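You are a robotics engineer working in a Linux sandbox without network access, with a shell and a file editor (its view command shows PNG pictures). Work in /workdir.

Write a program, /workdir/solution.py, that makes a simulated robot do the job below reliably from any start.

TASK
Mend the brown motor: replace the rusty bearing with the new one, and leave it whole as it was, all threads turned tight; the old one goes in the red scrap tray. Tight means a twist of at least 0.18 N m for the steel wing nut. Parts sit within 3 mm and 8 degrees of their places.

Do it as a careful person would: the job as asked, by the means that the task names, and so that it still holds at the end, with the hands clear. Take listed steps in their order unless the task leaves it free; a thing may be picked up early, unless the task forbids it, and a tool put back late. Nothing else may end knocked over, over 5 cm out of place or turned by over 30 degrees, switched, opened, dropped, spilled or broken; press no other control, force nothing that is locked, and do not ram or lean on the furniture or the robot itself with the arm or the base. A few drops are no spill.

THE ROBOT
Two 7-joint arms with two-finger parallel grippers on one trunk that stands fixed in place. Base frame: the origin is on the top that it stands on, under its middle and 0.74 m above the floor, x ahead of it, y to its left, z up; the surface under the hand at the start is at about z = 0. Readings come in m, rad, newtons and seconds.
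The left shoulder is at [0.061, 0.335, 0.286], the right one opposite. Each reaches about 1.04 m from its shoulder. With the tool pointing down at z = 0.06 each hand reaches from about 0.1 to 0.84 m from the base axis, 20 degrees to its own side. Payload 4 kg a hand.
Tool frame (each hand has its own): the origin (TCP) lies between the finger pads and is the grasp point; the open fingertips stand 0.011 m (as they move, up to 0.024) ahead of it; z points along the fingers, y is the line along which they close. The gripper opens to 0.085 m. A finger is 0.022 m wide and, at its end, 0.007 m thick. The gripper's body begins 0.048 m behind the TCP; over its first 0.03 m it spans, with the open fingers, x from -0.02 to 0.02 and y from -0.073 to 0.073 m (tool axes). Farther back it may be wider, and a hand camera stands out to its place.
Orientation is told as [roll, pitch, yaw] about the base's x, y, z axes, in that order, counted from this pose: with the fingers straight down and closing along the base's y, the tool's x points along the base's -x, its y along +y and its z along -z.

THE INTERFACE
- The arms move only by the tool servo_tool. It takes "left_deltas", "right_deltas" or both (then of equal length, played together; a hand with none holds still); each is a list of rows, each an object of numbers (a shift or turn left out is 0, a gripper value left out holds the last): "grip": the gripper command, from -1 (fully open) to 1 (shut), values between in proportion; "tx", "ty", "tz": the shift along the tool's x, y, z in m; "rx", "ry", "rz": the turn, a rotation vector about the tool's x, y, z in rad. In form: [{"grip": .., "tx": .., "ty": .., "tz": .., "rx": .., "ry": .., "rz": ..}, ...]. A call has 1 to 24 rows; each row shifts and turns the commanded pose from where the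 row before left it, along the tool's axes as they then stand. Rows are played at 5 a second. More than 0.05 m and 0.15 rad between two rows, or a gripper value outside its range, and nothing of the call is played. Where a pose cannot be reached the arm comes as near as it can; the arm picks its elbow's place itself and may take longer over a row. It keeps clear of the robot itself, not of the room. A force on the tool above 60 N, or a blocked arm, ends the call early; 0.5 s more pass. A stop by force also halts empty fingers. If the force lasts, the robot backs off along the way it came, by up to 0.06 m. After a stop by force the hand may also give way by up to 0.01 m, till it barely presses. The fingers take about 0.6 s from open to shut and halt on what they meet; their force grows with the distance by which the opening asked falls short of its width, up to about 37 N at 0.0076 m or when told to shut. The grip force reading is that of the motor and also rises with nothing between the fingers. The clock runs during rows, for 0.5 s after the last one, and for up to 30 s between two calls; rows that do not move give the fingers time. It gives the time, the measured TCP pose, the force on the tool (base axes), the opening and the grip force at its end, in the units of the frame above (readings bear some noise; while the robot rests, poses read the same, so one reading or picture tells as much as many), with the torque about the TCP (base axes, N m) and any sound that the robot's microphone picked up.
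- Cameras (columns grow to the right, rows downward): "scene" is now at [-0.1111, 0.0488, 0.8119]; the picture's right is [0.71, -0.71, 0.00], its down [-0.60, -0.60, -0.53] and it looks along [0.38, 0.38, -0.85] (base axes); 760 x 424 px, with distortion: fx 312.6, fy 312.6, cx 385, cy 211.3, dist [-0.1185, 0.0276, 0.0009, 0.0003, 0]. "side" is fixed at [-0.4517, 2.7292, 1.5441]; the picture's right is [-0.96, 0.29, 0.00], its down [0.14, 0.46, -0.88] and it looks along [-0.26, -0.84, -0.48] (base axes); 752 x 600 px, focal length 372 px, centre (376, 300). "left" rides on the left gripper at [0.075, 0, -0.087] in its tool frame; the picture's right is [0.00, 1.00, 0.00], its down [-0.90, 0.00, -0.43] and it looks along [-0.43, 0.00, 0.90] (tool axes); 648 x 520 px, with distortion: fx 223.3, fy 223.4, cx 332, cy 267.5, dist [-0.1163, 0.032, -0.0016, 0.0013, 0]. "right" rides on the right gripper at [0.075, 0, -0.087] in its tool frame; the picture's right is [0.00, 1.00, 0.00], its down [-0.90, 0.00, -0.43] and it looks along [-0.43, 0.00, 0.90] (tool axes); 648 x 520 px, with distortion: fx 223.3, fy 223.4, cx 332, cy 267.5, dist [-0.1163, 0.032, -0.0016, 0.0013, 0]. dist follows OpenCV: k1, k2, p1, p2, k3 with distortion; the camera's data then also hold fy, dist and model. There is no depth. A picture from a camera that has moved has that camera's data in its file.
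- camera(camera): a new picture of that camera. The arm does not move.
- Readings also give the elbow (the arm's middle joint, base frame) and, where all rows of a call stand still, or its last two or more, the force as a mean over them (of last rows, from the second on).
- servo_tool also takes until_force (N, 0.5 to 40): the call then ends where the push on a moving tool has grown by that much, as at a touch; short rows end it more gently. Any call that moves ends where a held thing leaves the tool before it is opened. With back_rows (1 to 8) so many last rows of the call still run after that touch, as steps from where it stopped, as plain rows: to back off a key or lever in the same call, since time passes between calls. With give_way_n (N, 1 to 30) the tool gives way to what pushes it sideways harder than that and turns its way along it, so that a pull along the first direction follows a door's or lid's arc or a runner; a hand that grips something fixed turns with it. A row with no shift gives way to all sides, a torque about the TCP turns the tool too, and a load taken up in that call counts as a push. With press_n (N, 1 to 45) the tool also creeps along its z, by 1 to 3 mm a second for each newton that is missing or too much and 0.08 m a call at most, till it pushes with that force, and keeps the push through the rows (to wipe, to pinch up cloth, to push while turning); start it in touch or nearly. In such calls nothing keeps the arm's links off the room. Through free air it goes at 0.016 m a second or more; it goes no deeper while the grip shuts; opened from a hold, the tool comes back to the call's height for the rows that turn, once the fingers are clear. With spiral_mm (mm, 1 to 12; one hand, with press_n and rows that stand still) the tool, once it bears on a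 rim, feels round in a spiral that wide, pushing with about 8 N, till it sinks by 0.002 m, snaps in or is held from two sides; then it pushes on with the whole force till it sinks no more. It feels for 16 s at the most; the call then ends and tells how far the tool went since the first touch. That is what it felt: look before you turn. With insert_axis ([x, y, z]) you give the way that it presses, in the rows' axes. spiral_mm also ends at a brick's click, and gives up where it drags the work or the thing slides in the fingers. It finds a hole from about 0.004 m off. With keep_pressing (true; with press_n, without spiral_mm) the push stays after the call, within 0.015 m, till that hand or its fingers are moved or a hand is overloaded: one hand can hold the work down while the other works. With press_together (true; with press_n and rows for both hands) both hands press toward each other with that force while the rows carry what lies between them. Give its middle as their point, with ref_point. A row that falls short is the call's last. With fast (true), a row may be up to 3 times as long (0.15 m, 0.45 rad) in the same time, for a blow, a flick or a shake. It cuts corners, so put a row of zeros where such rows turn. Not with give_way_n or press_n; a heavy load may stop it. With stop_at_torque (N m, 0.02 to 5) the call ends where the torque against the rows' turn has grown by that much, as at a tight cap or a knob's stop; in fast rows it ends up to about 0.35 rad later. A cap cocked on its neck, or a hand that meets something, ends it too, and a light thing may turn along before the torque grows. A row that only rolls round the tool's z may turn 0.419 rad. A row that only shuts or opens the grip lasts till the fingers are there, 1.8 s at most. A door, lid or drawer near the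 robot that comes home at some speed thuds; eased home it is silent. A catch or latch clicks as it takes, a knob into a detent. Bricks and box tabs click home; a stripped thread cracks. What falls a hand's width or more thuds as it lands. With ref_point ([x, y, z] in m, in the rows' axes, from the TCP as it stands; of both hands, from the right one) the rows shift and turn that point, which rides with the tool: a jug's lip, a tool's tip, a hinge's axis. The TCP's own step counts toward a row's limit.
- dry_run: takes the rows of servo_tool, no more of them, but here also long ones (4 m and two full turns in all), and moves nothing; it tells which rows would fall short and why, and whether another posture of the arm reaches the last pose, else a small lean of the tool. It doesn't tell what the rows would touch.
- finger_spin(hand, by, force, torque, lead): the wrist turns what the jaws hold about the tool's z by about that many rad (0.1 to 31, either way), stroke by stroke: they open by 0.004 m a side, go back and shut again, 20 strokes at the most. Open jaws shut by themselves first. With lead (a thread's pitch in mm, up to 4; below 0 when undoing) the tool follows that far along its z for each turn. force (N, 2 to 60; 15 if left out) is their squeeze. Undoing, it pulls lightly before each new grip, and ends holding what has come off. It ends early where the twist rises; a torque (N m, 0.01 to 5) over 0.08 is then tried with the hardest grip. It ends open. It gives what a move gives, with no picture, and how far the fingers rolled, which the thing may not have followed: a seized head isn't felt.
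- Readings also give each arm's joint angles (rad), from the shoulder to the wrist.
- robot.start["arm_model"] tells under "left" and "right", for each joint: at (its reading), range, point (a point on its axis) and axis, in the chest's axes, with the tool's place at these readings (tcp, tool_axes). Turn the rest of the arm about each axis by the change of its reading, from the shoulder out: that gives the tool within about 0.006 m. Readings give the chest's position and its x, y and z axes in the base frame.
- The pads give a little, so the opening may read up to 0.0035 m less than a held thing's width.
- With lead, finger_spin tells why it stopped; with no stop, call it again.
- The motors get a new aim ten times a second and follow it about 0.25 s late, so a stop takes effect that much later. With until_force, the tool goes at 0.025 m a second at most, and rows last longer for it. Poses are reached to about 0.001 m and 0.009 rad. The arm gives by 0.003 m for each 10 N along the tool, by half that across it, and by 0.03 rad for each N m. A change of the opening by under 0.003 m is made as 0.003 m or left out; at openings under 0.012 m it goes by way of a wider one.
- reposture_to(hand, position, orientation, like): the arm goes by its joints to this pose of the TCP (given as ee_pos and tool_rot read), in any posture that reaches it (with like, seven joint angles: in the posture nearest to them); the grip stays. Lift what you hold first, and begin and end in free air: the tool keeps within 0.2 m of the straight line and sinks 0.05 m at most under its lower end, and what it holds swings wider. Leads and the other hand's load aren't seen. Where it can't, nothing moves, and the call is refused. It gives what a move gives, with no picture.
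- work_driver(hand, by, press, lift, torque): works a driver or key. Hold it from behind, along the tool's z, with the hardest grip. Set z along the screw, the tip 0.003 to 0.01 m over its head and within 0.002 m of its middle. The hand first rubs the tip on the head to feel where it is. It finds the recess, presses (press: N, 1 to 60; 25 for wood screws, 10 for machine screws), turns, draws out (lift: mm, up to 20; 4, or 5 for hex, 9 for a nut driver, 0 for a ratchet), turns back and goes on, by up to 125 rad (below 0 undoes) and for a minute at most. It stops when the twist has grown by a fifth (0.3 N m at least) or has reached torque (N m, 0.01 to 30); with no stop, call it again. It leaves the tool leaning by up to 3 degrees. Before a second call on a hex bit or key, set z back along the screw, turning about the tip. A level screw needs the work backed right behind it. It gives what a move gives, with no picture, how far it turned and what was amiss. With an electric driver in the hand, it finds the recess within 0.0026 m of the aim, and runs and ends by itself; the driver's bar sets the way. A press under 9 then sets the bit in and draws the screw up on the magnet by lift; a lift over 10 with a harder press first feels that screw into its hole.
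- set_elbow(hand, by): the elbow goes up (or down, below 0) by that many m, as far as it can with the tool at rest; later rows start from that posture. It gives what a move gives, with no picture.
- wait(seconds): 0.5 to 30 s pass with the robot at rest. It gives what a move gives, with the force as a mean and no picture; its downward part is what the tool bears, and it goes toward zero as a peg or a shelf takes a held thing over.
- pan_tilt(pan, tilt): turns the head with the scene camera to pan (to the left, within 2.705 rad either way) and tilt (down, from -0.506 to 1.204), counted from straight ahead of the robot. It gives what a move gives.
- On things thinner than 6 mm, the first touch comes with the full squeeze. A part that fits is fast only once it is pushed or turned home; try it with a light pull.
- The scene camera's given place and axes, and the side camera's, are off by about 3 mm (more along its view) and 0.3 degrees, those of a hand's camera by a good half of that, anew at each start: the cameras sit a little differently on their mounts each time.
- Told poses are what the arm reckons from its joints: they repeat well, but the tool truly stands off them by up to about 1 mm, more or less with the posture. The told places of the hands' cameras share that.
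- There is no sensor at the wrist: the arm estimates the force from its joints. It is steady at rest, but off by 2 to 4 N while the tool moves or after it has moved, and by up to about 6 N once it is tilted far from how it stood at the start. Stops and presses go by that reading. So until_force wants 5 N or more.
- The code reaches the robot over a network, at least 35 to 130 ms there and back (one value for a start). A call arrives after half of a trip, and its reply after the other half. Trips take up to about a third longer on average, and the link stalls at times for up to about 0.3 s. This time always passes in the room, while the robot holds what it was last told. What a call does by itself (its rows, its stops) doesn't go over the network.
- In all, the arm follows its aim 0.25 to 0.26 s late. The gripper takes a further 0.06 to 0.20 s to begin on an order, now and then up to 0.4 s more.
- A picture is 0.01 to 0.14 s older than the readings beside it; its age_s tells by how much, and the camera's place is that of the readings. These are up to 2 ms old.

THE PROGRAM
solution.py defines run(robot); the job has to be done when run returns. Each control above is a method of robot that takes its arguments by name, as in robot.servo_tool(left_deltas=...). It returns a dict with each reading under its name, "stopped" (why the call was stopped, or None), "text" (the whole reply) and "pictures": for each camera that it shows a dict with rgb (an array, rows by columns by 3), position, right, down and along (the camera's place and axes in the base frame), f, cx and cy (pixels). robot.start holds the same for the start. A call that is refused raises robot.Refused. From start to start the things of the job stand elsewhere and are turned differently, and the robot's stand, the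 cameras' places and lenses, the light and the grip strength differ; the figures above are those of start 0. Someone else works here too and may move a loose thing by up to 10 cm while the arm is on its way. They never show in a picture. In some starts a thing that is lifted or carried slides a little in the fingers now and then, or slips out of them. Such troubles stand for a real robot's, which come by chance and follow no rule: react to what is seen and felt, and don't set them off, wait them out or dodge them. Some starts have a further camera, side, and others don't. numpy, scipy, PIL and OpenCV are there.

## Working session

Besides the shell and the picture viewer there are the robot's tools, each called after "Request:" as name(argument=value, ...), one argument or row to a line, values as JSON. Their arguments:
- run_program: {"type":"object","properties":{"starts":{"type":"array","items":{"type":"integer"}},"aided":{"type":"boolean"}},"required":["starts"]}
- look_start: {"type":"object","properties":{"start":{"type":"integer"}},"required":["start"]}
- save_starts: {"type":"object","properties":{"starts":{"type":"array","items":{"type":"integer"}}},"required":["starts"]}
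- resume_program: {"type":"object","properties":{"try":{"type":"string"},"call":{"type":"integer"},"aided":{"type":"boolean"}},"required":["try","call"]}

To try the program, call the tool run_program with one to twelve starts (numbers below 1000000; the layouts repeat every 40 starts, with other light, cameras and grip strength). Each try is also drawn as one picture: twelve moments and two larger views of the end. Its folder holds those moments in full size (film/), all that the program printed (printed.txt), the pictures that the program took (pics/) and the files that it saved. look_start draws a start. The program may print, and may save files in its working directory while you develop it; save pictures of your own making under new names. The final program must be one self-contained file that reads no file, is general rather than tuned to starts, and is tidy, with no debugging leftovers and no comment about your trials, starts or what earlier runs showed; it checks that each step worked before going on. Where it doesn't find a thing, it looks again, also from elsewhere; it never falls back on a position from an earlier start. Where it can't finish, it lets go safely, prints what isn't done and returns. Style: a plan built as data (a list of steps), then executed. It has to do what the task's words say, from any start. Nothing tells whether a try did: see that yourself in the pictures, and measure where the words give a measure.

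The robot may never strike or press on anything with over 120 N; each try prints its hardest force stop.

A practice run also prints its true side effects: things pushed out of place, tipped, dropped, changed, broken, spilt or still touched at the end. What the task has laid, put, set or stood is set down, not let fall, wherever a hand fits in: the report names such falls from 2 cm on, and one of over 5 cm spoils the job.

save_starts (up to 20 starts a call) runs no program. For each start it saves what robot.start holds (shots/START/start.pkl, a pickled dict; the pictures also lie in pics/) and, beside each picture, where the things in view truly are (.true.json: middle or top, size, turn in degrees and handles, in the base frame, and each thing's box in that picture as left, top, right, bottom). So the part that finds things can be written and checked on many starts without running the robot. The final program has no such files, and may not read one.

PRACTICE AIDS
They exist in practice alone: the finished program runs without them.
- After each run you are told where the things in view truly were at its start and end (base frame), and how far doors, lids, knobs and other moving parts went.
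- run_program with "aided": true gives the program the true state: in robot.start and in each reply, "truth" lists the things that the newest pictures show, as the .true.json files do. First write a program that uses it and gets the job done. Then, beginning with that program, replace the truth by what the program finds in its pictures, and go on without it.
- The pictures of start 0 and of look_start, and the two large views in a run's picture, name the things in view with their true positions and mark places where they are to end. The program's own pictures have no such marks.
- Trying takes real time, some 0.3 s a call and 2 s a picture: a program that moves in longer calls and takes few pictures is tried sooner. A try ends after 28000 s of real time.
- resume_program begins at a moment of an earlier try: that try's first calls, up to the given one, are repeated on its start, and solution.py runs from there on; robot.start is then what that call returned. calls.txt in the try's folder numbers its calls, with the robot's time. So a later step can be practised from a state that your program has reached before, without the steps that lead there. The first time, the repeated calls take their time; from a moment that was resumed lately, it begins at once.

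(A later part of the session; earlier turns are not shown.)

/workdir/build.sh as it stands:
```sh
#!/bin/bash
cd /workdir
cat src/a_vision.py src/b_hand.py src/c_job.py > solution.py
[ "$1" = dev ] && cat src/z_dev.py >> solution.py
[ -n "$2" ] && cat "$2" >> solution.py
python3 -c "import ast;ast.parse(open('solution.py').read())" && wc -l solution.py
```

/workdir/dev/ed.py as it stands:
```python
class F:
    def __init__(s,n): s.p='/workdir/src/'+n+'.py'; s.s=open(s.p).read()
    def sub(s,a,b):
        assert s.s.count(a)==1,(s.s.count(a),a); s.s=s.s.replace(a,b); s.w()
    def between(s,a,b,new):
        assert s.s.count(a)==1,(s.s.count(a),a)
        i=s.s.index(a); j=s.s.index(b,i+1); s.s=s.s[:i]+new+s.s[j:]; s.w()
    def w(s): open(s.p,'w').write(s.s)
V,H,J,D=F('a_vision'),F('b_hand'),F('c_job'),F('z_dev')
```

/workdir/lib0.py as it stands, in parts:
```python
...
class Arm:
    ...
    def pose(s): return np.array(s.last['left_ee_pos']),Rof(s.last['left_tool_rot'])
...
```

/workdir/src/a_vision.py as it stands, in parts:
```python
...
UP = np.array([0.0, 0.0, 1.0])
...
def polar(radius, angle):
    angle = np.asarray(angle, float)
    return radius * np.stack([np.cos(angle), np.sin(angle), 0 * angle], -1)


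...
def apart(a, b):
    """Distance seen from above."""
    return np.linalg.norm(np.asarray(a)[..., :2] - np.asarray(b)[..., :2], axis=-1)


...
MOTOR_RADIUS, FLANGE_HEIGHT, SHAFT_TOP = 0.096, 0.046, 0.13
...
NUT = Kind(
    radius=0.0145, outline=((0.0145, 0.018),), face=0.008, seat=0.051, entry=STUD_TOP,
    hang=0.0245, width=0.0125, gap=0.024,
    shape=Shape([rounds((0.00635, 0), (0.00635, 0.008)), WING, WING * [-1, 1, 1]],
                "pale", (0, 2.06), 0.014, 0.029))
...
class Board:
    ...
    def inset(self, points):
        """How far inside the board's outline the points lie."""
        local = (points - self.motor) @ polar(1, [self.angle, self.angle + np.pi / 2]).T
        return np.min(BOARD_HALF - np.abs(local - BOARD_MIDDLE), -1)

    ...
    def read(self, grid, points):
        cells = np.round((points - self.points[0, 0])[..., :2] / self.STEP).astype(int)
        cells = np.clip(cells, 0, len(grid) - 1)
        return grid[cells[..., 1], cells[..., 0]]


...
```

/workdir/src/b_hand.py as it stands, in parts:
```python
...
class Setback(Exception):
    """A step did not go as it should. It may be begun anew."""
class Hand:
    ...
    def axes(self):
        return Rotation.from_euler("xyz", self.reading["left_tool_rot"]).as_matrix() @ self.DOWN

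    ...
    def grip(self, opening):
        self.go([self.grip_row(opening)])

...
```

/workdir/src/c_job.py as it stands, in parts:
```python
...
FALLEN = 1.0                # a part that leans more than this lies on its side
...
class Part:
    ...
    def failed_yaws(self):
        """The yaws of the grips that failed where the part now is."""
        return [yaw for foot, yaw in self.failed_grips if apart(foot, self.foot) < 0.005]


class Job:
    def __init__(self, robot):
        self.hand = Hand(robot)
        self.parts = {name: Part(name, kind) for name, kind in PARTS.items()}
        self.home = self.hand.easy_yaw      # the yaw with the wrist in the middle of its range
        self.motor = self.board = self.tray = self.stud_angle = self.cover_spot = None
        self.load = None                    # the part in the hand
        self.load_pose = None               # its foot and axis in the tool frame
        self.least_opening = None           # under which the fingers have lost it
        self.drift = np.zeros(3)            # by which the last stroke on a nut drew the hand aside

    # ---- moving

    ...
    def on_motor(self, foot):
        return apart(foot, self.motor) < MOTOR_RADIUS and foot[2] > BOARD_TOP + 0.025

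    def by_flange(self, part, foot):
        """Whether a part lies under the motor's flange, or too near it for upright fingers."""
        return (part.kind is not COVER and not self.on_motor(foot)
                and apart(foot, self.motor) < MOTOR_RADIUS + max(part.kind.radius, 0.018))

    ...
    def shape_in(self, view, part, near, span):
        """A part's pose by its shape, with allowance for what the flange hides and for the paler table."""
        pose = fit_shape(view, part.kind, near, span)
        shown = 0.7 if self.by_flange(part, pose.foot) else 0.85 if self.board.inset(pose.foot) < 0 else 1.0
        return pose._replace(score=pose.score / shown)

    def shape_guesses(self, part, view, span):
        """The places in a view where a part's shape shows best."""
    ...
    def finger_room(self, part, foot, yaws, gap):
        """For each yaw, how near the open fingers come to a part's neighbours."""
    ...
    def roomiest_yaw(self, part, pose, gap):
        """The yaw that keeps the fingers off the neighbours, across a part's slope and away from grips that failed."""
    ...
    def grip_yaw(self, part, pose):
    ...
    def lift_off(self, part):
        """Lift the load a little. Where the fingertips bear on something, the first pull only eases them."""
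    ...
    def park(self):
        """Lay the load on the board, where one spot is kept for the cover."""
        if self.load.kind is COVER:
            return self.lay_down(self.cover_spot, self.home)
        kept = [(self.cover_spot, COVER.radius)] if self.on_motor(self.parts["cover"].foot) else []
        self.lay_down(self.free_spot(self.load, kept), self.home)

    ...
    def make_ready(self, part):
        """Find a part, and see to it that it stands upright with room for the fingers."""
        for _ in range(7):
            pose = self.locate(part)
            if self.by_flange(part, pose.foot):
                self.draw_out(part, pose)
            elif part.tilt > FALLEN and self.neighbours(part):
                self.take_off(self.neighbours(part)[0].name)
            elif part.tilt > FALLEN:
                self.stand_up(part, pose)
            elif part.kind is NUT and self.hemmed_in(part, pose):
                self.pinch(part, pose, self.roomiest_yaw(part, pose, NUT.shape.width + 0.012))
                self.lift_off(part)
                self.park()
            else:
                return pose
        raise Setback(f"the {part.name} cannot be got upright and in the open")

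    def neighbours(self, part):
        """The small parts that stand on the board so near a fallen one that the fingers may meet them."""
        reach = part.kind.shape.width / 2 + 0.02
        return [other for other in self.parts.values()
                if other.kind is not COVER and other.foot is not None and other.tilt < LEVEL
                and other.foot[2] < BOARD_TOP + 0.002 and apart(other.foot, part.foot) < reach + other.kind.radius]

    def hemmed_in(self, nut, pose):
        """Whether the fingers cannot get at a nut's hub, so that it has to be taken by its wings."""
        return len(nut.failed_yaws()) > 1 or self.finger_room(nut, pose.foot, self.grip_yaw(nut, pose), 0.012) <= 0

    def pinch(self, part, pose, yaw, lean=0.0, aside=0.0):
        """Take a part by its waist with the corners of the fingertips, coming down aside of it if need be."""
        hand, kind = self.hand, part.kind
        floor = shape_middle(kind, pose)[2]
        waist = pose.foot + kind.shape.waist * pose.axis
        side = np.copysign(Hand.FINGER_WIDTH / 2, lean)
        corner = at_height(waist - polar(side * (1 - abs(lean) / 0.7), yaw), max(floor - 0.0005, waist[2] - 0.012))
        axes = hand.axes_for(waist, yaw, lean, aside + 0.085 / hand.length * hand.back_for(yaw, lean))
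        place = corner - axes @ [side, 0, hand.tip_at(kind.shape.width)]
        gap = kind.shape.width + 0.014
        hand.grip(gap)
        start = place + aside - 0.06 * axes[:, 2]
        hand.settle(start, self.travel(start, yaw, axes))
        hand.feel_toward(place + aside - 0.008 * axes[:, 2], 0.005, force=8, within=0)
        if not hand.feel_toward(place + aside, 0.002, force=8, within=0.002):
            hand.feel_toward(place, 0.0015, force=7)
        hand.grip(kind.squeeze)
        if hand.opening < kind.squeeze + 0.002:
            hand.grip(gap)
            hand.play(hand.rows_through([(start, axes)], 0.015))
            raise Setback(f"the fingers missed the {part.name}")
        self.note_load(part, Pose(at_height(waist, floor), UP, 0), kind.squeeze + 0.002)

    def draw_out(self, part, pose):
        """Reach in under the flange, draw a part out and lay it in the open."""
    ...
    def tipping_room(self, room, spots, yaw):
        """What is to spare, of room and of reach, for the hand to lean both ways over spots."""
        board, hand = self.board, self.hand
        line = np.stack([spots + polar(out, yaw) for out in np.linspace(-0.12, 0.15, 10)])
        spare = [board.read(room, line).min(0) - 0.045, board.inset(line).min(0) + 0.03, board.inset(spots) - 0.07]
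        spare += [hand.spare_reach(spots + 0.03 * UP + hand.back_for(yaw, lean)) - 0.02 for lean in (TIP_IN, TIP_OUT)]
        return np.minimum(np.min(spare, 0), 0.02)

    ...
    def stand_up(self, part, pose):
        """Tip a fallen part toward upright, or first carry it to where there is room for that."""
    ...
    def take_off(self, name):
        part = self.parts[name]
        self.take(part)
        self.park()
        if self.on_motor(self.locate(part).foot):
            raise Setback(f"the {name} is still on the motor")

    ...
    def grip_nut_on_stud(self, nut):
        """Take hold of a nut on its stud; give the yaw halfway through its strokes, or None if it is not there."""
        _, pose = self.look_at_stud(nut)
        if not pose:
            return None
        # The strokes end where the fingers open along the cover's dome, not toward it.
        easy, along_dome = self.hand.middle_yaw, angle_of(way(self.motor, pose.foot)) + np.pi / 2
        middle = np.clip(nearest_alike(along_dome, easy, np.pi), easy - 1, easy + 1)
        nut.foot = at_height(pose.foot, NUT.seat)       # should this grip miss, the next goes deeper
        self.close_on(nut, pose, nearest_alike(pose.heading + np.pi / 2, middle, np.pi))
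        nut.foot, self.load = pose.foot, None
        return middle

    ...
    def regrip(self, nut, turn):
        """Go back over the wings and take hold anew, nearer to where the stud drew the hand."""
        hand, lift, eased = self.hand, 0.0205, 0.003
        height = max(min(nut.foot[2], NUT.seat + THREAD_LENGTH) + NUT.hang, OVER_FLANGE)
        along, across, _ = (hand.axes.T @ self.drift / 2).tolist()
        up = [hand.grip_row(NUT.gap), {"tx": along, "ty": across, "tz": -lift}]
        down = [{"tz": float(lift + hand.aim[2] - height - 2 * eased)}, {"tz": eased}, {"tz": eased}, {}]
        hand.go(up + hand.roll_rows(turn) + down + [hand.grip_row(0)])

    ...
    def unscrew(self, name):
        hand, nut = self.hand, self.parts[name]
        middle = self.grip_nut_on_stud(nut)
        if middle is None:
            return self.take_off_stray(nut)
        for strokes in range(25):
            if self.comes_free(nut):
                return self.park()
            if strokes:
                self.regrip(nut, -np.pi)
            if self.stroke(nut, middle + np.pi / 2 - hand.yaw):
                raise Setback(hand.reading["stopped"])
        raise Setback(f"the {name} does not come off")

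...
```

```bash
cd /workdir; cp -r src src_bak9; cat > /tmp/e.py <<'E'
exec(open('/workdir/dev/ed.py').read())
J.sub('''        self.drift = np.zeros(3)            # by which the last stroke on a nut drew the hand aside
''','''        self.drift = np.zeros(3)            # by which the last stroke on a nut drew the hand aside
        self.given = np.zeros(3)            # by which the hand has followed such drifts on this nut
''')
J.sub('''        nut.foot, self.load = pose.foot, None
        return middle''','''        nut.foot, self.load, self.given = pose.foot, None, np.zeros(3)
        return middle''')
J.sub('''        along, across, _ = (hand.axes.T @ self.drift / 2).tolist()
''','''        before, self.given = self.given, np.clip(self.given + self.drift / 2, -0.0012, 0.0012)
        along, across, _ = (hand.axes.T @ (self.given - before)).tolist()
''')
J.sub("for strokes in range(25):","for strokes in range(17):")
J.between('''            if self.by_flange(part, pose.foot):
                self.draw_out(part, pose)
''','''            else:
                return pose
        raise Setback(f"the {part.name} cannot''','''            if self.by_flange(part, pose.foot):
                self.draw_out(part, pose)
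            elif part.tilt > FALLEN and self.neighbours(part):
                self.take_off(self.neighbours(part)[0].name)
            elif self.hemmed_in(part, pose):
                self.pinch(part, pose, self.roomiest_yaw(part, pose._replace(axis=UP), part.kind.shape.width + 0.012))
                self.lift_off(part)
                self.park()
            elif part.tilt > FALLEN:
                self.stand_up(part, pose)
''')
J.between('''    def hemmed_in(self, nut, pose):''','''    def pinch(''','''    def hemmed_in(self, part, pose):
        """Whether the fingers cannot get at a fallen part's waist or a nut's hub, so that it has to be moved first."""
        failures = len(part.failed_yaws())
        if part.tilt > FALLEN:
            fingers = pose.foot + polar(part.kind.shape.width / 2 + 0.03, pose.heading + np.array([-1, 1]) * np.pi / 2)
            return failures > 0 or not self.on_motor(pose.foot) and apart(fingers, self.motor).min() < MOTOR_RADIUS
        return part.kind is NUT and (
            failures > 1 or self.finger_room(part, pose.foot, self.grip_yaw(part, pose), 0.012) <= 0)

''')
J.sub('''        gap = kind.shape.width + 0.014
        hand.grip(gap)
''','''        gap = kind.shape.width + 0.014
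        part.failed_grips.append((pose.foot, yaw))      # till it is in the hand
        hand.grip(gap)
''')
E
python3 /tmp/e.py; ./build.sh dev dev/chaos.py; awk 'length>120' src/[abc]*.py
```

```text
1740 solution.py
```

```bash
cd /workdir; cat > /tmp/e.py <<'E'
exec(open('/workdir/dev/ed.py').read())
J.sub('''board.inset(line).min(0) + 0.03, board.inset(spots) - 0.07]
''','''board.inset(line).min(0) + 0.03, board.inset(spots) - 0.07,
                 4 * (apart(spots, self.motor) - MOTOR_RADIUS - 0.06)]
''')
E
python3 /tmp/e.py; ./build.sh dev dev/chaos.py
```

```text
1741 solution.py
```

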